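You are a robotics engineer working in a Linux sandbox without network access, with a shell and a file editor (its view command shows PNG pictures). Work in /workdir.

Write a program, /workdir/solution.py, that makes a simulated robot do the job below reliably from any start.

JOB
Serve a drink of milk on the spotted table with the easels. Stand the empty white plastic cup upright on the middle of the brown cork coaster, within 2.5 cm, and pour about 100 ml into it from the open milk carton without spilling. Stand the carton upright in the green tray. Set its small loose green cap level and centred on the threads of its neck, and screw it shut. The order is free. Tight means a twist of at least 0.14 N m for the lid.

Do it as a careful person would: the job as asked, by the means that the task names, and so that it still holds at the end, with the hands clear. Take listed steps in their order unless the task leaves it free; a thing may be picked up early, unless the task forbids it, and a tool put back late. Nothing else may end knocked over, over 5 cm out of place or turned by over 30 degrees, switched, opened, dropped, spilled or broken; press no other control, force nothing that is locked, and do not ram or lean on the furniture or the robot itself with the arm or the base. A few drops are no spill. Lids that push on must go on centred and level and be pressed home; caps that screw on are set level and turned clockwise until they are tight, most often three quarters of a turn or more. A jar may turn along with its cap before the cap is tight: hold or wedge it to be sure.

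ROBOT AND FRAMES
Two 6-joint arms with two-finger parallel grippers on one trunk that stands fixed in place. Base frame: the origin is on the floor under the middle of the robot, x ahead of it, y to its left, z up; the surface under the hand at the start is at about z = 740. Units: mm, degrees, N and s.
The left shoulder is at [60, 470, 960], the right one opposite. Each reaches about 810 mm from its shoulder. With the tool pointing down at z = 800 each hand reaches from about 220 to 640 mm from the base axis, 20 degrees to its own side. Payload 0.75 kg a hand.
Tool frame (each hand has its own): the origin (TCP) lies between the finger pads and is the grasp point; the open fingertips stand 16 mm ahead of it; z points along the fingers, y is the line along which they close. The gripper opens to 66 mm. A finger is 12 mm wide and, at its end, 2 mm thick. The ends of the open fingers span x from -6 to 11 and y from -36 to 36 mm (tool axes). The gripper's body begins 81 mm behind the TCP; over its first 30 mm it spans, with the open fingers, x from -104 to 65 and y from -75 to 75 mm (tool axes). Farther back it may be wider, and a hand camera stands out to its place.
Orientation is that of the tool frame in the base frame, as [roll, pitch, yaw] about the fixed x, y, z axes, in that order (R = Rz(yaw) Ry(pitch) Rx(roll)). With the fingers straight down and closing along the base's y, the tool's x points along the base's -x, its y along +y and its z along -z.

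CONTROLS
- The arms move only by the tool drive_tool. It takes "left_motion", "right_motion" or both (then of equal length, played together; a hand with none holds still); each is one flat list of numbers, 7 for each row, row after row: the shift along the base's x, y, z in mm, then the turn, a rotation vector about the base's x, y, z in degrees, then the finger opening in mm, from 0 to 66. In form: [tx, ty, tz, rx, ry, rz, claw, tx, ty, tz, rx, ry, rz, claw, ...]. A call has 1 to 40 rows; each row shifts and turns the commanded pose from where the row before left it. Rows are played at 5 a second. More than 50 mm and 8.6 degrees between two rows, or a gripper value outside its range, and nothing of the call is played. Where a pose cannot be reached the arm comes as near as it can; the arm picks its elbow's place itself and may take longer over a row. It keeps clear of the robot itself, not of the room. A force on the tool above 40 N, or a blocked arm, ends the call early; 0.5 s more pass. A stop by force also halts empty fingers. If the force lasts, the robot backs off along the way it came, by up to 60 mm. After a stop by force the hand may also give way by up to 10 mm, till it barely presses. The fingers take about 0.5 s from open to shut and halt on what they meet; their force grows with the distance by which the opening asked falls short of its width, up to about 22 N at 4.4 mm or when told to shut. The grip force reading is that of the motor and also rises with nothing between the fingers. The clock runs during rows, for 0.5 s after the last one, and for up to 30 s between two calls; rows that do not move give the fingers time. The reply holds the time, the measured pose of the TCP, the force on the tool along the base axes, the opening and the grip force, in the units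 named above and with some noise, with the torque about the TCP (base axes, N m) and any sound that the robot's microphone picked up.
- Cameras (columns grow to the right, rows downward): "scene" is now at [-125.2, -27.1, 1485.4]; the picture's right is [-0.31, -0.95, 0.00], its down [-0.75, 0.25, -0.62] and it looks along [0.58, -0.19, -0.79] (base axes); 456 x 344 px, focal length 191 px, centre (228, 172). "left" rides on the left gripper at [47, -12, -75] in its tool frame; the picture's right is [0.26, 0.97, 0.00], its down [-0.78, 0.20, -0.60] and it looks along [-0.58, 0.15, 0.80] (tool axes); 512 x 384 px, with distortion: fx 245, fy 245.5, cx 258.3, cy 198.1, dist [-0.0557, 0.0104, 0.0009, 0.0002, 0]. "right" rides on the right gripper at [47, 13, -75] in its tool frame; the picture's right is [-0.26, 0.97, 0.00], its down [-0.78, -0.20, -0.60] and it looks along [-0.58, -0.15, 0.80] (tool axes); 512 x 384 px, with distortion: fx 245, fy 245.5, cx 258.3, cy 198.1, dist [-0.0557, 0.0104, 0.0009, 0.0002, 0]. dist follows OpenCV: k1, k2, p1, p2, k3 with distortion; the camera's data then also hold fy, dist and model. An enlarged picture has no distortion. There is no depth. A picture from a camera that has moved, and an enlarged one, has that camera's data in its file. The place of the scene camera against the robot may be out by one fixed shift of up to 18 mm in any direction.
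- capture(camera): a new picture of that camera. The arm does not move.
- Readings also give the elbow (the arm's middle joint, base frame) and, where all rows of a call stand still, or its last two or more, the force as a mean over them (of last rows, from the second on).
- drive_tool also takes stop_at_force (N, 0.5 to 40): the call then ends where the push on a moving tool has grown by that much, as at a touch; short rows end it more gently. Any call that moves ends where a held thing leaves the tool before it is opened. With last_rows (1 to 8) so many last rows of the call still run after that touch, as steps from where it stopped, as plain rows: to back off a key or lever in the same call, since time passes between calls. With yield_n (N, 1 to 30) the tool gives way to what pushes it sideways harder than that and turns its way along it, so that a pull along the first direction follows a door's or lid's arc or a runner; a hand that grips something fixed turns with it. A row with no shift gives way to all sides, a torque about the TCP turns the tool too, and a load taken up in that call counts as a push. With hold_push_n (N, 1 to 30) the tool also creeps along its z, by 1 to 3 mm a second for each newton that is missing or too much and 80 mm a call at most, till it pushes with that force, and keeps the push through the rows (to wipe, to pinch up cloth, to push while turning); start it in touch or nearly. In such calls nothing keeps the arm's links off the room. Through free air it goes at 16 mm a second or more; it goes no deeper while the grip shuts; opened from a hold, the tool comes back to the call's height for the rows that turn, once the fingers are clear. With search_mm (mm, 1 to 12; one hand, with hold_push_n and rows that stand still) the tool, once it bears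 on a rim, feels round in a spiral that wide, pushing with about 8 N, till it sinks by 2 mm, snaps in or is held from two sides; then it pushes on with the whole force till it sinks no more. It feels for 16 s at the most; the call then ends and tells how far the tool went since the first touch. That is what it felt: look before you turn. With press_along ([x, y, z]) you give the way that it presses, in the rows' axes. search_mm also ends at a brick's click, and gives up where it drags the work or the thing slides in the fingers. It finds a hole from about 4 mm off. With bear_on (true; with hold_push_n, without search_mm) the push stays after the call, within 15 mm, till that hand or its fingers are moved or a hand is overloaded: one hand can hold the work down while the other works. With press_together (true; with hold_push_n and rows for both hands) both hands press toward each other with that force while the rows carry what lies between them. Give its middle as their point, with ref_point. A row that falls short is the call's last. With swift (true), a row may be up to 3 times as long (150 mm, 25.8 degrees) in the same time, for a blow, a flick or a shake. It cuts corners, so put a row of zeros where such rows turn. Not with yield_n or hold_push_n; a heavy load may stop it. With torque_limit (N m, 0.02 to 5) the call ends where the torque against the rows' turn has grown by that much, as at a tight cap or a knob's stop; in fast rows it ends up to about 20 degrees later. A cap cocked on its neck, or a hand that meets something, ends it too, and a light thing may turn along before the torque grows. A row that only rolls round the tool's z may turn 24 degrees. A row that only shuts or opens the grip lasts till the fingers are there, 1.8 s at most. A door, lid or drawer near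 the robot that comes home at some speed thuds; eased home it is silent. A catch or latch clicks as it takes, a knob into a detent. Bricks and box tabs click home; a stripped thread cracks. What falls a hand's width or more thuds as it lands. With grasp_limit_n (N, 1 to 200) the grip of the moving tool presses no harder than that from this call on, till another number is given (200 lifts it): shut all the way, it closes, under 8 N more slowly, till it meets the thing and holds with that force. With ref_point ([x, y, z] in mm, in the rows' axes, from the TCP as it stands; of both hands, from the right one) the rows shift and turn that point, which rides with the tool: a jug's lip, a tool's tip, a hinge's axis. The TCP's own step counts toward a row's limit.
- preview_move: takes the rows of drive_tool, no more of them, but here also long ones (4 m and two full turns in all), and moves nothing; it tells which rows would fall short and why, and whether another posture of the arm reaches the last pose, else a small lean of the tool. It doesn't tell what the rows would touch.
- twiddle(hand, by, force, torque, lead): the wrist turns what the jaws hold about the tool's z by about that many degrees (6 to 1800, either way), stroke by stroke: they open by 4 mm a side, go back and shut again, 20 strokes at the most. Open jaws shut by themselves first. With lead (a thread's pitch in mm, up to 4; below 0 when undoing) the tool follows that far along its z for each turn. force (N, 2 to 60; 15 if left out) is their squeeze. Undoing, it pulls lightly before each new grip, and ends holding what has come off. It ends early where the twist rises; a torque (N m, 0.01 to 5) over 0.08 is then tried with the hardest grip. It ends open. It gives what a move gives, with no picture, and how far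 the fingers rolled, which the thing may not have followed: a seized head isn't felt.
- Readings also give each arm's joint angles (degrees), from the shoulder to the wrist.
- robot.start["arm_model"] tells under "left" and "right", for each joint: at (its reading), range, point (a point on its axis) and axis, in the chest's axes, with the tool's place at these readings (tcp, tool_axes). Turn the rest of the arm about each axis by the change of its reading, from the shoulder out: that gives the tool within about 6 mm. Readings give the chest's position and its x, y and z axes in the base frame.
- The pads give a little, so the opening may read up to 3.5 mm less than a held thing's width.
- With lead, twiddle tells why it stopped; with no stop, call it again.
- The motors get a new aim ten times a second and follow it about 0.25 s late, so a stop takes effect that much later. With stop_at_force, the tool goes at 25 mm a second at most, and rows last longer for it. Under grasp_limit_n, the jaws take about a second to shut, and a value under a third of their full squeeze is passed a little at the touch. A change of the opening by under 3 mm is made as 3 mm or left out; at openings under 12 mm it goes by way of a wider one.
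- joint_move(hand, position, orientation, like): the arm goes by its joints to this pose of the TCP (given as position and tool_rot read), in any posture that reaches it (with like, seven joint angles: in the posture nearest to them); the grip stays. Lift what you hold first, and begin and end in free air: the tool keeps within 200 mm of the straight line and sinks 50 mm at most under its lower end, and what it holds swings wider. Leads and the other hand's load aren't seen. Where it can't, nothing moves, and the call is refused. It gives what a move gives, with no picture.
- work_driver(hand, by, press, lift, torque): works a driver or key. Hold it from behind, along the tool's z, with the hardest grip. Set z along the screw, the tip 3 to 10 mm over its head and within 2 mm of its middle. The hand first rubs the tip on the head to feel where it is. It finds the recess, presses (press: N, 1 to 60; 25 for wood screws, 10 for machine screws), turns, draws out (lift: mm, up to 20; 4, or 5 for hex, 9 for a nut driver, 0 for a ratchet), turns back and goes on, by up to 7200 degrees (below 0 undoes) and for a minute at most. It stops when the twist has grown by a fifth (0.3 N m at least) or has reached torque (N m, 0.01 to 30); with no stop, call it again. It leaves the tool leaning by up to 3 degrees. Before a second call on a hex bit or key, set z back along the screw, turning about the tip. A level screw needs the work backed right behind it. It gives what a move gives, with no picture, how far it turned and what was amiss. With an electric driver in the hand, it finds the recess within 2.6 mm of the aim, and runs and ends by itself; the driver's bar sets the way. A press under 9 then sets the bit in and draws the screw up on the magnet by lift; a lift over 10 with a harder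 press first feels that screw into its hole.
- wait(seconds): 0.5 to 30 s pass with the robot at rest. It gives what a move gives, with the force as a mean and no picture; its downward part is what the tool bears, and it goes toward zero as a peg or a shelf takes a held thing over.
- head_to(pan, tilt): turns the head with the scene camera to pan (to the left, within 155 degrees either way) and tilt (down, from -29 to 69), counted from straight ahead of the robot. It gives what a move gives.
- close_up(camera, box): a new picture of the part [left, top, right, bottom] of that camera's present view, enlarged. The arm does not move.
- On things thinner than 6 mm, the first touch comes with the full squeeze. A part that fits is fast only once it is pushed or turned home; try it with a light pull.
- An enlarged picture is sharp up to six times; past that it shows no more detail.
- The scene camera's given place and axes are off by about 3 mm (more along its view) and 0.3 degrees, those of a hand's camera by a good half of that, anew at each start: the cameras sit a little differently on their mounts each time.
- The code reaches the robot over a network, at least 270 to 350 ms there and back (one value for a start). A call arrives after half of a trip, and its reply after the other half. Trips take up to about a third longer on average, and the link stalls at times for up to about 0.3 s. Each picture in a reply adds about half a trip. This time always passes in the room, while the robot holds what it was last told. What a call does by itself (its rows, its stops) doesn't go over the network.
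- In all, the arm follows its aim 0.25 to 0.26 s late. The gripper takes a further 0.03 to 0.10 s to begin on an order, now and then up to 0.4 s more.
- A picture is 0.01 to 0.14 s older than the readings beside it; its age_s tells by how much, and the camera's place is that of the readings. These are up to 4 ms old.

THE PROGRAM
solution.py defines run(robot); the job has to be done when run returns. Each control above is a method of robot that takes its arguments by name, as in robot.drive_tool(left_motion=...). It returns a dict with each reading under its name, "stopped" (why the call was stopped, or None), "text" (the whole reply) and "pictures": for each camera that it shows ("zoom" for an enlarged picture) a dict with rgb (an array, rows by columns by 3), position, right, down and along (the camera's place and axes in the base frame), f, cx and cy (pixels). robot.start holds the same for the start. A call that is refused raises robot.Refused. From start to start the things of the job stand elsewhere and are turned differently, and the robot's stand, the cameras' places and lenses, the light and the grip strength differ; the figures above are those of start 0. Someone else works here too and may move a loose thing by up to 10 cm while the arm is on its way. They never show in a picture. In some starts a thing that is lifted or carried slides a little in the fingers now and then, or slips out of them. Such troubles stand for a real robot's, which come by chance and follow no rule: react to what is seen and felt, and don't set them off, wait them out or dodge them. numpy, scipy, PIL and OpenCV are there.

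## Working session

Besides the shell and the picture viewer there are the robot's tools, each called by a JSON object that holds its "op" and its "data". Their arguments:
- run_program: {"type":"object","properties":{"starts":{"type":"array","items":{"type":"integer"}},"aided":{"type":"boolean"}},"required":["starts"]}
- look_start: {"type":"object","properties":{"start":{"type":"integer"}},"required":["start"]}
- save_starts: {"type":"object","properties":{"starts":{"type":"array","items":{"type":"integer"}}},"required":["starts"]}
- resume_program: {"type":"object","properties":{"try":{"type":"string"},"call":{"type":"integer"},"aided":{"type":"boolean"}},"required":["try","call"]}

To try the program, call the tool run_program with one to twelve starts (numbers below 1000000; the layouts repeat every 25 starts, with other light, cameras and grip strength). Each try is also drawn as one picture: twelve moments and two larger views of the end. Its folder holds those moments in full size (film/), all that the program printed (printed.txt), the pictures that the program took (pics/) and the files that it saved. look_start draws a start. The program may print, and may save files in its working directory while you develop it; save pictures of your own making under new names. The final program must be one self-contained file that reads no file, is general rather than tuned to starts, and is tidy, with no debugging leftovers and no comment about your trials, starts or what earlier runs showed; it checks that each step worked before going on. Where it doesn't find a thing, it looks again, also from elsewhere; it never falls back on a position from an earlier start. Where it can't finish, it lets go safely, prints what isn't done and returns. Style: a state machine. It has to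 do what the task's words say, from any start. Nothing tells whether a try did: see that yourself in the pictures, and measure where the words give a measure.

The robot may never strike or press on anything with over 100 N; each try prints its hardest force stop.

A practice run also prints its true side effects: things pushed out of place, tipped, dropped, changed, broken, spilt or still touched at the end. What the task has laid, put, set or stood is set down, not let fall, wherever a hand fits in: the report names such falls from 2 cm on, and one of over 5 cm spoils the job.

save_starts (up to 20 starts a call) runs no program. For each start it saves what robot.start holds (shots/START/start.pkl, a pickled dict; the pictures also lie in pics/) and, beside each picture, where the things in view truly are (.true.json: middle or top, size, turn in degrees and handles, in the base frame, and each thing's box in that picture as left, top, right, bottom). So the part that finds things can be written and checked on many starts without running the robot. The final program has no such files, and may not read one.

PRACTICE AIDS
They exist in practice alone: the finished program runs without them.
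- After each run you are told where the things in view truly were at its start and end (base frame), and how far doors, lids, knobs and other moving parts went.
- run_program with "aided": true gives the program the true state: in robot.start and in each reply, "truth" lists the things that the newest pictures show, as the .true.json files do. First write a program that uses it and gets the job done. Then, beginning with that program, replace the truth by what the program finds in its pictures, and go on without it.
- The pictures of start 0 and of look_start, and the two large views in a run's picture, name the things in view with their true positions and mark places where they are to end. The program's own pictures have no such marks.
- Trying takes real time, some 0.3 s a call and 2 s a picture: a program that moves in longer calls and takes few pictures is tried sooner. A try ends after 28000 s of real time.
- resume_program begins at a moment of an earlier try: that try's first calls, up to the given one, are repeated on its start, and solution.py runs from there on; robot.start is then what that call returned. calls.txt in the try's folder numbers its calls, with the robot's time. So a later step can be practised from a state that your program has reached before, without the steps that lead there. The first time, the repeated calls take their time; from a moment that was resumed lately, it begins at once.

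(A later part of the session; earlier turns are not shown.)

```bash
cd /workdir; cat src/60_skills.py
```

```text
# ---------------------------------------------------------------- looking and handling

class Eyes:
    """Keeps track of where the things stand."""

    SURE = {CARTON: 0.55, CUP: 0.5, TRAY: 0.35, COASTER: 0.35, CAP: 0.55}

    def __init__(self, robot):
        self.robot, self.cloth, self.at = robot, Cloth(), {}
        self.arms = self.right, self.left = Arm(robot, "right"), Arm(robot, "left")
        self.scene = self.furniture = None

    @property
    def room(self):
        room = self.furniture
        room.put_robot(self.arms)
        for kind, pose in self.at.items():
            room = room.changed(kind, pose)
        return room

    def zoom(self, point, radius):
        reply = self.robot.close_up(camera="scene", box=self.scene.box(np.array(point, float), radius))
        return View(reply["pictures"]["zoom"]).placed(self.scene.pose)

    def zoom_on(self, kind, pose):
        return self.zoom(pose.apply(kind.level * UP), length(kind.half[:2]))

    def overview(self):
        return [self.zoom((430, y, TABLE), 250) for y in (260, -260)]

    def sight(self, arm):
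        """A picture from a hand's camera, by which its readings are corrected as well."""
        picture = self.robot.capture(camera=arm.side)["pictures"][arm.side]
        if not arm.load or arm.load.grasp.kind is CAP:
            arm.sight(picture, self.cloth)
        return arm.view(picture)

    def hiders(self, kind, arms=True):
        """The tall things that may stand in front of this one, and the arms that hang over it."""
        poses = {**{arm.load.grasp.kind: arm.carried for arm in self.arms if arm.load}, **self.at}
        taller = {CARTON: (), CUP: (CARTON,)}.get(kind, (CARTON, CUP))
        hulls = [hull for arm in self.arms if arms for hull in arm.hulls()] + [self.furniture.brink()] * arms
        return hulls + [tall.corners(poses[tall], 1) for tall in taller if tall in poses]

    def in_sight(self, kind):
        """The share of a thing's outline that nothing hides from the scene camera."""
        outline = self.at[kind].apply(silhouette(kind.parts[0][0], self.scene, self.at[kind])[0])
        return 1 - hidden(self.scene, outline, self.hiders(kind)).mean()

    def level(self, kind, pose):
        """The height on which a thing stands at that place."""
        for support, top in ((TRAY, TRAY_FLOOR), (COASTER, COASTER_HEIGHT)):
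            if kind not in (TRAY, COASTER) and support in self.at:
                if np.all(np.abs(self.at[support].local(pose.p)[:2]) < support.half[:2]):
                    return TABLE + top
        return TABLE

    def confirm(self, kind, guess, enough, view=None):
        """Takes the thing's pose from a close view of the guessed place, if enough of its outline shows there."""
        pose = standing(*guess.p[:2], self.level(kind, guess), guess.yaw)
        pose, share = kind.fit(pose, [view or self.zoom_on(kind, pose)], hiders=self.hiders(kind, view is None))
        if share > enough:
            self.at[kind] = pose
        return share > enough

    def search(self, kind, views, by_hand=False):
        """Looks for a thing all over the table or, if it had a place, round that."""
        def possible(points):
            near = length((points - self.at[kind].p)[..., :2]) < 140 if kind in self.at else True
            return near & self.furniture.vacant(points)

        found = kind.search(views, self.hiders(kind, not by_hand), possible)
        return found is not None and self.confirm(kind, found[0], self.SURE[kind], views[0] if by_hand else None)

    def find(self, kind):
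        """Looks for a thing where it was, then elsewhere. One that can't be seen there is taken to have stayed."""
        sight = self.in_sight(kind) if kind in self.at else None
        if sight and sight > 0.3 and self.confirm(kind, self.at[kind], (self.SURE[kind] + 0.12) * min(sight / 0.8, 1)):
            return True
        return self.search(kind, self.overview()) or sight is not None and sight < 0.45

    def still_there(self, kind):
        """Raises if the thing is seen elsewhere than it was; tells whether it was found at all."""
        before, found = self.at[kind], self.find(kind)
        if length(self.at[kind].p - before.p) > 8:
            raise Trouble(f"the {kind.name} has been moved")
        return found

    def check_load(self, arm):
        """Makes sure that the hand still has its load, and learns from the hand's camera how that lies in the fingers."""
        grasp = arm.load.grasp
        if not arm.holds:
            raise Trouble(f"the {grasp.kind.name} has slipped out")
        view = self.sight(arm)
        if grasp in SIDE_GRASPS:
            pose, share = CARTON_BODY.fit(arm.carried, [view], (6, 2, 0, 0, 6, 0))
            pose = pose if share > 0.25 else arm.carried
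            arm.learn(pose @ Pose(-flap_shift(view, pose) * UP))
        else:
            pose, share = grasp.kind.refit(arm.carried, view, (4, 4, 4, grasp.sway, grasp.sway, 2 * (not grasp.kind.round)))
            arm.learn(pose if share > 0.4 else arm.carried)

    def check_carton(self, arm, view):
        """Learns from afar how far the carton has slid lengthwise, which its long edges don't tell the hand's camera.

        Along the line of sight the likeliest place is taken. What is left across the carton lies with the arm's readings.
        """
        expected, top = arm.carried, CARTON_TOP * UP
        pose, share = CARTON.refit(expected, view, (3, 3, 6, 0.5, 0.5, 0.5), arm.hulls())
        shift, sight = expected.local(pose.apply(top)) - top, top - expected.local(view.pose.p)
        weighted = sight * (1, 1, 0.1)
        shift -= sight * (weighted @ shift) / (weighted @ sight)
        if share > 0.27:
            arm.learn(expected @ Pose(shift[2] * UP))
        if share > 0.6 and length(shift[:2]) > 2:
            arm.align(expected.R[:, :2] @ shift[:2])


class Hands(Eyes):
    """Moves the arms about, takes things and sets them down."""

    PARKING = {"right": (250, -560, 1080), "left": (230, 400, 1080)}
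    LOOKOUTS = {"right": [(320, -260, 1040), (240, -80, 1020)], "left": [(220, 220, 1040), (260, 80, 1020)]}

    def other(self, arm):
        """The other arm and its load, as balls."""
        other = self.left if arm is self.right else self.right
        aloft = other.load and other.load.grasp.kind not in self.at
        load = other.carried.apply(surface(other.load.grasp.kind)) if aloft else np.zeros((0, 3))
        return np.r_[other.balls(other.q, other.opening), np.c_[load, np.full(len(load), 5.0)]]

    def free(self):
        return [arm for arm in self.arms if not arm.load]

    @staticmethod
    def swing(arm, q):
        """Goes straight to a posture; rows can't steer a straight wrist, so that stretch is left to joint moves."""
        path = np.linspace(arm.q, q, 30)
        straight = np.flatnonzero(abs(path[:, 4]) < 16)
        if len(straight):
            first, last = max(straight[0] - 1, 0), min(straight[-1] + 1, len(path) - 1)
            if first:
                arm.follow(path[:first + 1], 1.15)
            for stop in np.linspace(path[first], path[last], int(np.abs(path[last] - path[first])[:3].max() / 35) + 2)[1:]:
                arm.jump(stop)
            path = path[last:]
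        if len(path) > 1:
            arm.follow(path, 1.15)

    def travel(self, arm, goal, target=None):
        """Takes an empty hand to a posture. Bound for a `target`, it stops short to check on that and on its readings."""
        route = self.room.route(arm, goal, self.other(arm))
        if route is None:
            raise Trouble("no free way for the arm")
        for q in route[:-1]:
            self.swing(arm, q)
        if target:
            pose, there = arm.tool(goal), arm.balls(goal, 0)[:, :3]
            far = [q for q in np.linspace(arm.q, goal, 60)[5:] if length(arm.balls(q, 0)[:, :3] - there).max() > 70]
            if far:
                self.swing(arm, far[-1])
                self.sight(arm)
                goal = arm.chain.solve(pose.shifted(-arm.error[6:]), goal)
            if self.at[target].p[2] < TABLE + CARTON_TOP:
                self.still_there(target)
        self.swing(arm, goal)

    def hover(self, arm, point):
        """Takes an empty hand, pointing down, to a place high above the table."""
        pose = aimed(point, 0, 90)
        if length(arm.pose.gap(pose)) > 30:
            self.travel(arm, max(arm.postures(pose), key=lambda q: q[4]))

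    def park(self):
        for arm in self.free()[::-1]:
            self.hover(arm, self.PARKING[arm.side])

    def look_round(self, kind):
        """Looks for a thing with the free hands' cameras."""
        for arm in (self.free() if kind is not CAP else self.free()[::-1]):
            for point in self.LOOKOUTS[arm.side]:
                self.hover(arm, point)
                if self.search(kind, [self.sight(arm)], by_hand=True):
                    return self.park()
            self.park()
        raise Trouble(f"the {kind.name} can't be found")

    def aim(self, arm, grasp, pose):
        """The pose of a thing as the hand's camera sees it from close by."""
        kind, view = grasp.kind, self.sight(arm)
        seen, share = grasp.shape.fit(pose, [view], (5, 5, grasp.depth_doubt, 0, 0, 2 * (not kind.round)), (9, 6, 4, 2.5, 1.5, 1.5))
        if share < 0.35:
            raise Trouble(f"the {kind.name} is not in front of the hand")
        return seen

    def take(self, pick):
        """Grips a thing where it stands. A grasp that fails ranks lower from then on."""
        arm, grasp, pose = pick.arm, pick.grasp, pick.pose
        arm.claw = grasp.opening
        grasp.penalty += 5
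        self.travel(arm, pick.before, grasp.kind)
        arm.exit = arm.pose, grasp.opening
        for part, within in grasp.stops:
            pose = self.aim(arm, grasp, pose)
            stop = pose @ grasp.tool.shifted(part * grasp.way)
            arm.go(stop, speed=0.35, within=within)
            if length(arm.pose.p - stop.p) > 7.5:
                raise Trouble(f"the fingers did not get round the {grasp.kind.name}")
        arm.grip(0, grasp.force)
        if not grasp.holds(arm.opening):
            raise Trouble(f"the {grasp.kind.name} is not between the fingers")
        grasp.penalty -= 5
        arm.load, arm.exit, self.at[grasp.kind] = Load(grasp, pose.inverse() @ arm.pose, pose), None, pose

    def check_hold(self, arm):
        self.check_load(arm)
        if arm.load.grasp in SIDE_GRASPS:
            self.check_carton(arm, self.zoom_on(CARTON, arm.carried))

    def carry(self, arm, carry):
        """Lifts the load and carries it on; one that doesn't come up well is put back."""
        kind, slide = arm.load.grasp.kind, arm.slide
        stood = self.at.pop(kind, None)
        for pose in carry.slide:
            arm.go(pose, speed=0.25, free=False)
        if stood:
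            arm.load = arm.load._replace(origin=standing(*arm.carried.p[:2], self.level(kind, arm.carried), arm.carried.yaw))
        arm.go(carry.poses[0], speed=0.4, within=5)
        weak = arm.pose.p[2] < carry.poses[0].p[2] - 10
        if weak:
            arm.strength = min(arm.strength, arm.burden(arm.q)) - 0.3
            arm.relax()
        self.check_hold(arm)
        if stood and kind is not CAP and (weak or arm.slipping):
            self.set_down(arm, arm.load.origin)
            self.release(arm)
            raise Trouble(f"the {kind.name} did not come up with the hand")
        arm.go(*[pose.shifted(max(arm.slide - slide, 0) * UP) for pose in carry.poses[1:]], speed=0.7)
        self.check_hold(arm)

    def carry_to(self, arm, goals):
        """Carries the load to above the first goal that there is a good way to; returns that goal."""
        grasp, hold, _ = arm.load
        room = self.room.changed(grasp.kind)
        ways = ((plan_carry(room, arm, arm.q, grasp.kind, hold, goal, self.other(arm)), goal) for goal in goals)
        best = best_of(carry and (carry.merit, carry, goal) for carry, goal in ways)
        if best is None:
            raise Trouble(f"no free way for the {grasp.kind.name}")
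        self.carry(arm, best[1])
        return best[2]

    def set_down(self, arm, goal):
        """Lowers the load onto a place below it. The carton is felt to stand; a light thing would give way first."""
        kind, tool = arm.load.grasp.kind, goal @ arm.load.hold
        arm.go(tool.shifted(9 * UP), speed=0.35)
        if kind is not CARTON:
            arm.go(tool.shifted(-0.5 * UP), speed=0.25, free=False)
        elif not arm.lower(arm.carried.p[2] - goal.p[2], 5.0):
            raise Trouble("the carton finds nothing to stand on")
        arm.relax()
        self.at[kind] = standing(*arm.carried.p[:2], goal.p[2], arm.carried.yaw)

    def release(self, arm):
        """Opens the hand and backs it out the way it came."""
        if arm.load:
            grasp = arm.load.grasp
            arm.load, arm.exit = None, (arm.pose @ grasp.tool.inverse() @ grasp.before, grasp.opening)
        if arm.exit:
            (pose, opening), arm.exit = arm.exit, None
            arm.grip(opening)
            arm.go(pose, speed=0.4)
```

```bash
cd /workdir; cat src/30_arm.py; cat /tmp/pl9.txt | tail -30
```

```text
# ---------------------------------------------------------------- arms

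class Chain:
    """Kinematics of one arm: waist, shoulder, elbow, forearm roll, wrist pitch, wrist roll."""

    def __init__(self, model, chest):
        points = np.array(model["point"], float)
        self.shoulder = points[1] + chest
        self.sense = np.sign(model["axis"][0][2])
        self.upper = length(points[3] - points[1])
        self.fore = length(points[5] - points[3])
        self.hand = length(model["tcp"] - points[5])
        upper = (points[3] - points[1]) @ about_z(self.sense * model["at"][0])
        self.crook = np.degrees(np.arctan2(upper[0], upper[2])) - model["at"][1]
        self.low, self.high = np.delete(np.array(model["range"], float), 2, 0).T

    def frames(self, q):
        """Elbow, wrist and tool pose."""
        waist = about_z(self.sense * q[0])
        elbow = self.shoulder + self.upper * waist @ about_y(q[1] + self.crook)[:, 2]
        fore = waist @ about_y(q[1] + q[2])
        wrist = elbow + self.fore * fore[:, 2]
        R = fore @ about_z(self.sense * q[3]) @ about_y(q[4]) @ about_z(self.sense * q[5])
        return elbow, wrist, Pose(wrist + self.hand * R[:, 2], R)

    def tool(self, q):
        return self.frames(q)[2]

    def postures(self, pose):
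        """The elbow-up joint angles for a tool pose, with the wrist either way round."""
        wrist = pose.p - self.hand * pose.R[:, 2] - self.shoulder
        span = length(wrist)
        if not abs(self.upper - self.fore) < span < self.upper + self.fore:
            return []
        lean = np.degrees(np.arctan2(length(wrist[:2]), wrist[2]))
        upper = lean - np.degrees(np.arccos((self.upper ** 2 + span ** 2 - self.fore ** 2) / (2 * self.upper * span)))
        fore = lean + np.degrees(np.arccos((self.fore ** 2 + span ** 2 - self.upper ** 2) / (2 * self.fore * span)))
        waist = heading_of(wrist)
        M = (about_z(waist) @ about_y(fore)).T @ pose.R
        pitch = np.degrees(np.arccos(np.clip(M[2, 2], -1, 1)))
        roll, spin = heading_of(M[:, 2]), heading_of((-M[2, 0], M[2, 1]))
        arm = [self.sense * waist, upper - self.crook, fore - upper + self.crook]
        return [np.array(arm + [wrap(self.sense * (roll + flip)), sign * pitch, wrap(self.sense * (spin + flip))])
                for flip, sign in ((0, 1), (180, -1))]

    def solve(self, pose, near):
        options = [near + wrap(q - near) for q in self.postures(pose)]
        return min(options, key=lambda q: np.abs(q - near).sum()) if options else None


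class Arm:
    """One arm, moved in true table coordinates.

    `error` holds what the readings lack (six joint offsets and a shift of the base), and is
    filtered from the cloth as the hand's camera sees it. `slack` and `PLAY` describe how far
    each soft joint trails its command, so that commands can lead by as much.
    """

    PLAY = np.array([0.2, 1.05, 0.5, 0.2, 0.25, 0.2])
    MARGIN = np.array([5.0, 5.0, 40.0, 5.0, 5.0, 5.0])
    FINGER = np.array([[3, 2, 11, 5], [2, 5, 0, 9], [0, 9, -18, 15], [-12, 14, -42, 17], [12, 14, -42, 17]], float)
    BODY = np.array([[x, y, -88, 22] for x in (-10, 10) for y in (-57, -28, 0, 28, 57)]
                    + [[52, -10, -84, 15], [52, 10, -84, 15], [35, 0, -98, 16], [-48, 0, -122, 18], [-72, 0, -116, 26],
                       [-91, 0, -112, 26], [0, 0, -128, 40], [0, 0, -165, 42], [0, 0, -200, 45]], float)

    def __init__(self, robot, side):
        self.robot, self.side = robot, side
        self.chain = Chain(robot.start["arm_model"][side], np.array(robot.start["chest position"], float))
        self.error = np.zeros(9)
        self.spread = np.diag(np.array([1.1, 0.5, 0.6, 2.2, 1.6, 2.5, 15.0, 15.0, 3.0]) ** 2)
        self.slack = self.unloaded_slack = self.lead = np.zeros(6)
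        self.read(robot.start)
        self.command = self.read_pose
        view = View(robot.start["pictures"][side])
        self.mount = self.given_mount = self.read_pose.inverse() @ view.pose
        fingers, share = FINGERS.fit(Pose(), [view.placed(self.mount)], (3, 3, 3, 0, 0, 0), (5, 3, 2, 1, 1))
        if share > 0.4:
            self.mount = self.mount.shifted(-fingers.p)
        self.sighted_at = None
        self.claw, self.strength = 66.0, 12.4
        self.load = self.exit = None
        self.held_back = False

    def read(self, reply):
        side = self.side
        self.read_pose = Pose(reply[side + "_position"],
                              Rotation.from_euler("xyz", reply[side + "_tool_rot"], degrees=True).as_matrix())
        coarse = np.delete(np.array(reply[side + "_joint angles"], float), 2)
        fine = self.chain.solve(self.read_pose, coarse)
        self.read_q = coarse if fine is None else np.clip(fine, coarse - 0.06, coarse + 0.06)
        self.opening = reply[side + "_opening"]
        self.twist = -np.dot(reply[side + "_ft_torque"], self.read_pose.R[:, 2])
        self.time = reply["t"]

    @property
    def q(self):
        return self.read_q + self.error[:6]

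    @property
    def pose(self):
        return self.tool(self.q)

    @property
    def carried(self):
        return self.pose @ self.load.hold.inverse()

    @property
    def slide(self):
        """How far the load has slid down in the fingers."""
        return self.load.hold.p[2] - self.load.grasp.tool.p[2]

    @property
    def slipping(self):
        return self.slide > self.load.grasp.give

    @property
    def holds(self):
        return self.load is not None and self.load.grasp.holds(self.opening)

    def learn(self, pose):
        """Takes the load to lie at this pose, unless that differs by no more than a fit's noise."""
        if length(self.carried.gap(pose)) > 1.8:
            self.load = self.load._replace(hold=pose.inverse() @ self.pose)

    def tool(self, q):
        return self.chain.tool(q).shifted(self.error[6:])

    def sag(self, q):
        """By how much the command has to lead each joint against the arm's weight."""
        elbow, _, tool = self.chain.frames(q)
        outward = about_z(self.chain.sense * q[0])[:, 0]
        return self.slack + [0, -0.0028 * (tool.p - self.chain.shoulder) @ outward, -0.0012 * (tool.p - elbow) @ outward, 0, 0, 0]

    def balls(self, q, opening):
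        """The arm as balls (x, y, z, radius): the fingers' come first."""
        elbow, wrist, tool = self.chain.frames(q)
        hand = np.r_[self.FINGER + (0, opening / 2, 0, 0), (self.FINGER + (0, opening / 2, 0, 0)) * (1, -1, 1, 1), self.BODY]
        parts = np.linspace(0, 0.85, 6)[:, None]
        links = np.r_[elbow + parts * (wrist - elbow), elbow + parts[1:4] * (self.chain.shoulder - elbow)]
        return np.c_[np.r_[tool.apply(hand[:, :3]), links] + self.error[6:], np.r_[hand[:, 3], [40.0] * len(links)]]

    def hulls(self):
        """The fingers, the hand's parts and the links as they stand, each as the corners of a convex body."""
        balls = self.balls(self.q, self.opening)
        corners = balls[:, None, :3] + balls[:, None, 3:] * np.r_[np.eye(3), -np.eye(3)]
        return [part.reshape(-1, 3) for part in np.split(corners, (5, 10, 23, 26, 29, 35))]

    def ease(self, path):
        """How many degrees the postures stay from the joints' limits and from a straight wrist."""
        path = np.atleast_2d(path)
        return min((path - self.chain.low - self.MARGIN).min(), (self.chain.high - 5 - path).min(), abs(path[:, 4]).min() - 8)

    def burden(self, q):
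        """The shoulder's torque in N m with the carton in the hand."""
        elbow, wrist, tool = self.chain.frames(q)
        reaches = (np.array([elbow, wrist, tool.p]) - self.chain.shoulder) @ about_z(self.chain.sense * q[0])[:, 0]
        return reaches @ (8.5, 8.5, 10.0) / 1000

    def reserve(self, path, lifted=True):
        """How easily the arm takes the carton along a path, on the scale of `Room.merit`.

        The shoulder raises only so much, and a stretched arm that draws in takes its own friction for a blow.
        """
        merits = [np.inf]
        for a, b in zip(path, path[1:]):
            rising, folding = b[1] < a[1] - 0.1, b[2] > a[2] + 0.1
            merits.append(2 * (a[2] - (56 if rising and folding else 46)))
            if rising and lifted:
                merits.append(4 + 20 * (self.strength - self.burden(a)))
        return min(merits)

    def postures(self, pose):
        return [q for q in self.chain.postures(pose.shifted(-self.error[6:])) if self.ease(q) > 0]

    def line(self, q, *poses, step=12.0):
        """Joint path from q along straight lines through the poses; None if the arm can't follow."""
        path = [q]
        for goal in poses:
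            start = self.tool(path[-1])
            gap = start.gap(goal)
            count = int(max(length(gap[:3]) / step, length(gap[3:]) / (step / 3))) + 1
            for part in np.arange(1, count + 1) / count:
                q = self.chain.solve(start.towards(goal, part).shifted(-self.error[6:]), path[-1])
                if q is None or self.ease(q) < -3 or np.abs(q - path[-1]).max() > 1.6 * step:
                    return None
                path.append(q)
        return path

    # ---- sight

    def view(self, picture):
        """A hand picture, placed by the corrected readings."""
        view = View(picture)
        fresh = self.chain.solve(view.pose @ self.given_mount.inverse(), self.read_q)
        if fresh is not None and np.abs(fresh - self.read_q).max() < 1.0:
            self.read_q = fresh
        return view.placed(self.pose @ self.mount)

    def sight(self, picture, cloth):
        """Corrects the readings by the cloth in a picture of the hand's camera; tells whether it could."""
        located = cloth.locate([self.view(picture)], *((6.0, 50.0) if self.sighted_at is None else (1.5, 14.0)))
        return located is not None and self.correct(*located)

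    def correct(self, camera, spread):
        """Takes in the camera's true pose, unless it is far from what the readings allow."""
        known = self.spread
        if self.sighted_at is not None:
            moved = min(1.0, 0.15 + np.abs(self.read_q - self.sighted_at).max() / 25)
            known = known + np.diag((moved * np.array([0.2, 0.15, 0.15, 0.1, 0.15, 0.1, 0.8, 0.8, 0.8])) ** 2)
        before, H = self.error, np.zeros((6, 9))
        for _ in range(3):
            seen = self.pose @ self.mount
            H[:3, 6:] = np.eye(3)
            for i in range(6):
                H[:, i] = seen.gap(self.tool(self.q + 0.1 * np.eye(6)[i]) @ self.mount) / 0.1
            weight = np.linalg.inv(H @ known @ H.T + spread + np.diag([0.03] * 3 + [0.003] * 3))
            miss = seen.gap(camera) + H @ (self.error - before)
            self.error = before + known @ H.T @ weight @ miss
        if miss @ weight @ miss > 60:
            self.error = before
            return False
        self.spread = known - known @ H.T @ weight @ H @ known
        self.sighted_at = self.read_q
        return True

    def align(self, shift):
        """Corrects the readings by a shift that a known thing shows."""
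        self.error = self.error + np.r_[np.zeros(6), shift]
        self.spread[6:, 6:] += np.outer(shift, shift)

    # ---- motion

    def play_rows(self, rows, **options):
        reply = self.robot.drive_tool(**{self.side + "_motion": [float(x) for row in rows for x in row]}, **options)
        return self.take_reply(reply)

    def take_reply(self, reply):
        """After a stop, the robot's own aim is where the tool stands."""
        self.read(reply)
        self.held_back = "out of reach" in reply["text"]
        if reply["stopped"]:
            self.command, self.lead = self.read_pose, np.zeros(6)
            raise Stopped(reply["stopped"])

    def drive(self, joints, sharp=6.0, free=True):
        """Plays one row for each set of true joint angles, leading each joint through its friction.

        In free air the lead is dropped at the end, lest the joints creep on, and what they fall short by is learned.
        """
        aims, last, lead = [], self.q, self.lead
        for q in joints:
            lead = np.clip(lead + sharp * (q - last), -self.PLAY, self.PLAY)
            aims.append(q - self.error[:6] + self.sag(q) + lead)
            last = q
        aims += [aims[-1]] * 2 + [aims[-1] - lead] * free
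        poses = [self.command] + [self.chain.tool(aim) for aim in aims]
        rows = []
        for a, b in zip(poses, poses[1:]):
            step = a.gap(b)
            count = int(max(length(step[:3]) / 48, length(step[3:]) / 8.4)) + 1
            rows += [[*step / count, self.claw]] * count
        for first in range(0, len(rows), 40):
            self.play_rows(rows[first:first + 40])
        self.command, self.lead = poses[-1], lead * (not free)
        if self.held_back:
            self.command, self.lead = self.chain.tool(self.read_q + self.sag(self.q)), np.zeros(6)
        if free and np.abs(last - self.q).max() > 6:
            raise Trouble("the arm has not got to where it was sent")
        if free and not self.held_back:
            short = (last - self.q) * (np.abs(lead) > 0.9 * self.PLAY)
            self.slack = np.clip(self.slack + short - 0.5 * np.clip(short, -0.5, 0.5), -3, 3)
            self.unloaded_slack = self.unloaded_slack if self.load else self.slack

    def jump(self, q):
        """Goes by the joints to a posture in free air."""
        aim = q - self.error[:6] + self.sag(q)
        pose = self.chain.tool(aim)
        self.take_reply(self.robot.joint_move(
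            hand=self.side, position=pose.p.tolist(), like=np.insert(aim, 2, 0.0).tolist(),
            orientation=Rotation.from_matrix(pose.R).as_euler("xyz", degrees=True).tolist()))
        self.command, self.lead = pose, np.zeros(6)

    def follow(self, path, speed=1.0, free=True):
        """Follows a joint path, starting and ending gently. Speed 1 is about 150 mm/s."""
        path = np.array([self.q, *path[1:]])
        poses = [self.tool(q) for q in path]
        gaps = np.array([a.gap(b) for a, b in zip(poses, poses[1:])])
        cost = np.max([length(gaps[:, :3]) / 30, length(gaps[:, 3:]) / 6, np.abs(np.diff(path, axis=0)).max(1) / 9], 0)
        along = np.r_[0, np.cumsum(cost / speed + 1e-6)]
        legs = np.linspace(0, along[-1], int(along[-1] / 30) + 2)
        for start, end in zip(legs, legs[1:]):
            count = int(end - start + min(5, 3 * np.sqrt(end - start))) + 1
            pace = np.minimum(np.minimum(np.arange(count), np.arange(count)[::-1]) + 1, 5)
            times = start + (end - start) * np.cumsum(pace) / pace.sum()
            self.drive(np.transpose([np.interp(times, along, joint) for joint in path.T]), free=free)

    def go(self, *poses, speed=1.0, within=None, free=True):
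        """Takes the tool along straight lines through the poses."""
        path = self.line(self.q, *poses)
        if path is None:
            raise Trouble("the arm can't follow that way")
        self.follow(path, speed, free)
        if within:
            self.settle(poses[-1], within)

    def settle(self, goal, within, tries=6):
        """Nudges the joints through their friction until the tool stands at the goal."""
        for attempt in range(tries):
            gap = self.pose.gap(goal)
            q = self.chain.solve(goal.shifted(-self.error[6:]), self.q)
            if q is None or self.held_back or max(length(gap[:3]), length(gap[3:])) < within * (1 + 0.1 * attempt):
                return
            self.drive([np.where(np.abs(q - self.q) > (0.06, 0.06, 0.08, 0.15, 0.15, 0.4), q, self.q)], sharp=1e3)

    def relax(self):
        """Takes the command back to where the tool stands, so that it neither bears nor presses."""
        self.lead, self.slack = np.zeros(6), self.unloaded_slack
        self.drive([self.q], free=False)

    def lower(self, distance, beyond):
        """Goes down until the hand or its load bears on something; tells whether it does."""
        start = self.pose
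        for depth in distance + beyond * np.arange(1, 4):
            self.go(start.shifted(-depth * UP), speed=0.25, free=False)
            if depth - (start.p[2] - self.pose.p[2]) > 0.6 * beyond:
                return True
        return False

    def roll(self, angle):
        """Turns the tool about its own axis, and nothing else."""
        count = int(abs(angle) / 8) + 1
        step = self.command.R[:, 2] * angle / count
        self.play_rows([[0, 0, 0, *step, self.claw]] * count + [[0] * 6 + [self.claw]] * 2)
        self.command = self.command.turned(count * step)

    def grip(self, opening, force=200):
        self.claw = opening
        self.play_rows([[0] * 6 + [opening]] * 3, grasp_limit_n=force)
1  [cup (18, 'rR0 y106 m25 q2=64') serve (14, 'rS1 y55 m14 q2=124')] stage 14 rT1 y55 m25 q2=86  -> [ -85. -154.    0.] [cup (18, 'rR4 y-14 m25 q2=64') serve (14, 'rS1 y75 m19 q2=124')] pour h250 s-90 m14+5.0 c16  CAP (22, 'lC0 y-100 m25 q2=120') 0s seat 18 stand (12, array([0., 0.]), 75, 78) 1s 30s
3  [cup (18, 'rR0 y95 m25 q2=74') serve None] stage 17 rT1 y135 m25 q2=103  -> [-18. -15.   4.] [cup (18, 'rR0 y95 m25 q2=74') serve (17, 'rS0 y75 m25 q2=114')] pour h90 s75 m25+5.4 c17  CAP (25, 'lC0 y-100 m25 q2=104') 0s seat 20 stand (17, array([-18., -15.]), 75, 114) 1s 16s
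4  [cup (16, 'rR4 y-83 m24 q2=58') serve (10, 'rS2 y65 m10 q2=107')] stage 17 lT4 y-115 m20 q2=72  -> [ -78. -148.    0.] [cup (18, 'rR4 y-63 m24 q2=67') serve (19, 'rS0 y75 m19 q2=112')] pour h90 s75 m21+5.4 c25  CAP (22, 'lC0 y-100 m25 q2=126') 0s seat 20 stand (12, array([-36., -15.]), 75, 74) 1s 27s
6  [cup (19, 'rR4 y-69 m25 q2=100') serve None] stage 16 rT1 y117 m25 q2=111  -> [-18. -15.   4.] [cup (18, 'rR4 y-69 m25 q2=100') serve (16, 'rS0 y75 m25 q2=114')] pour h80 s75 m20+5.4 c16  CAP (22, 'lC0 y-100 m25 q2=112') 0s seat 20 stand (16, array([-18., -15.]), 75, 114) 2s 17s
7  [cup (18, 'rR0 y121 m25 q2=107') serve None] stage 18 rT0 y-144 m25 q2=76  -> [  0. -15.   4.] [cup (18, 'rR4 y-59 m25 q2=105') serve (18, 'rS0 y105 m25 q2=93')] pour h180 s75 m18+5.4 c20  CAP (22, 'lC0 y-100 m25 q2=112') 0s seat 20 stand (17, array([-18.,   0.]), 105, 94) 1s 25s
8  [cup (25, 'rR0 y85 m25 q2=64') serve None] stage 16 rT1 y46 m25 q2=81  -> [ -62. -145.    0.] [cup (18, 'rR0 y85 m25 q2=64') serve (21, 'rS1 y30 m21 q2=120')] pour h180 s90 m25+7.1 c22  CAP (22, 'lC0 y-100 m25 q2=103') 0s seat 18 stand (12, array([-18.,  15.]), 75, 81) 1s 38s
9  [cup (18, 'rR0 y89 m23 q2=54') serve (17, 'rS1 y57 m21 q2=126')] pour h90 s90 m19+7.5 c17  CAP (22, 'lC0 y-100 m25 q2=110') 0s seat 18 stand (12, array([-36., -15.]), 75, 79) 1s 6s
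10  [cup (18, 'rR4 y-18 m25 q2=63') serve None] stage 12 rT0 y99 m25 q2=85  -> [ -66. -145.    0.] [cup (18, 'rR4 y-18 m25 q2=63') serve (12, 'rS1 y90 m21 q2=121')] pour h240 s-90 m12+7.5 c21  CAP (22, 'lC0 y-100 m25 q2=129') 0s seat 14 stand (12, array([0., 0.]), 90, 79) 2s 33s
11  [cup (18, 'rR0 y92 m25 q2=74') serve None] stage 17 rT0 y-172 m25 q2=95  -> [-36. -15.   4.] [cup (18, 'rR0 y92 m25 q2=74') serve (18, 'rS0 y75 m25 q2=110')] pour h90 s75 m25+5.4 c18  CAP (22, 'lC0 y-100 m25 q2=104') 0s seat 20 stand (16, array([-36.,   0.]), 75, 107) 1s 17s
12  [cup (18, 'rR3 y51 m23 q2=63') serve (5, 'rS2 y82 m7 q2=70')] stage 12 rS1 y82 m12 q2=73 SLIDE -> [ -67. -153.    0.] [cup (18, 'rR3 y51 m23 q2=63') serve (21, 'rS1 y45 m21 q2=106')] pour h100 s90 m24+7.5 c25  CAP (22, 'lC0 y-100 m25 q2=116') 0s seat 18 stand (10, array([-36., -15.]), 75, 64) 1s 81s
16  [cup (18, 'rR0 y96 m25 q2=63') serve (11, 'rS2 y23 m11 q2=81')] stage 13 lT6 y23 m14 q2=65 SLIDE -> [ -47. -144.    0.] [cup (18, 'rR0 y96 m25 q2=63') serve (13, 'rS1 y30 m13 q2=95')] pour h110 s90 m22+7.5 c13  CAP (22, 'lC0 y-100 m25 q2=116') 0s seat 18 stand (10, array([-36., -15.]), 75, 64) 0s 46s
19  [cup (18, 'rR4 y-21 m25 q2=63') serve None] stage 15 rT4 y100 m20 q2=101  -> [-36. -15.   4.] [cup (18, 'rR4 y-21 m25 q2=63') serve (15, 'rS1 y75 m21 q2=100')] pour h100 s75 m16+5.0 c15  CAP (22, 'lC0 y-100 m25 q2=113') 0s seat 20 stand (12, array([  0., -15.]), 30, 87) 2s 16s
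21  [cup (24, 'rR0 y72 m25 q2=89') serve None] stage 17 rT0 y-171 m25 q2=89  -> [-18. -15.   4.] [cup (18, 'rR4 y-28 m25 q2=89') serve (17, 'rS0 y105 m25 q2=97')] pour h190 s75 m21+5.4 c17  CAP (22, 'lC0 y-100 m25 q2=113') 0s seat 20 stand (17, array([-18., -15.]), 105, 97) 1s 24s
22  [cup (18, 'rR4 y-86 m25 q2=87') serve (11, 'rS2 y117 m11 q2=126')] stage 16 rT1 y117 m25 q2=115  -> [-18. -15.   4.] [cup (18, 'rR4 y-86 m25 q2=87') serve (16, 'rS0 y75 m25 q2=114')] pour h80 s75 m16+5.4 c19  CAP (22, 'lC0 y-100 m25 q2=113') 0s seat 20 stand (19, array([-18., -15.]), 75, 114) 1s 21s
```

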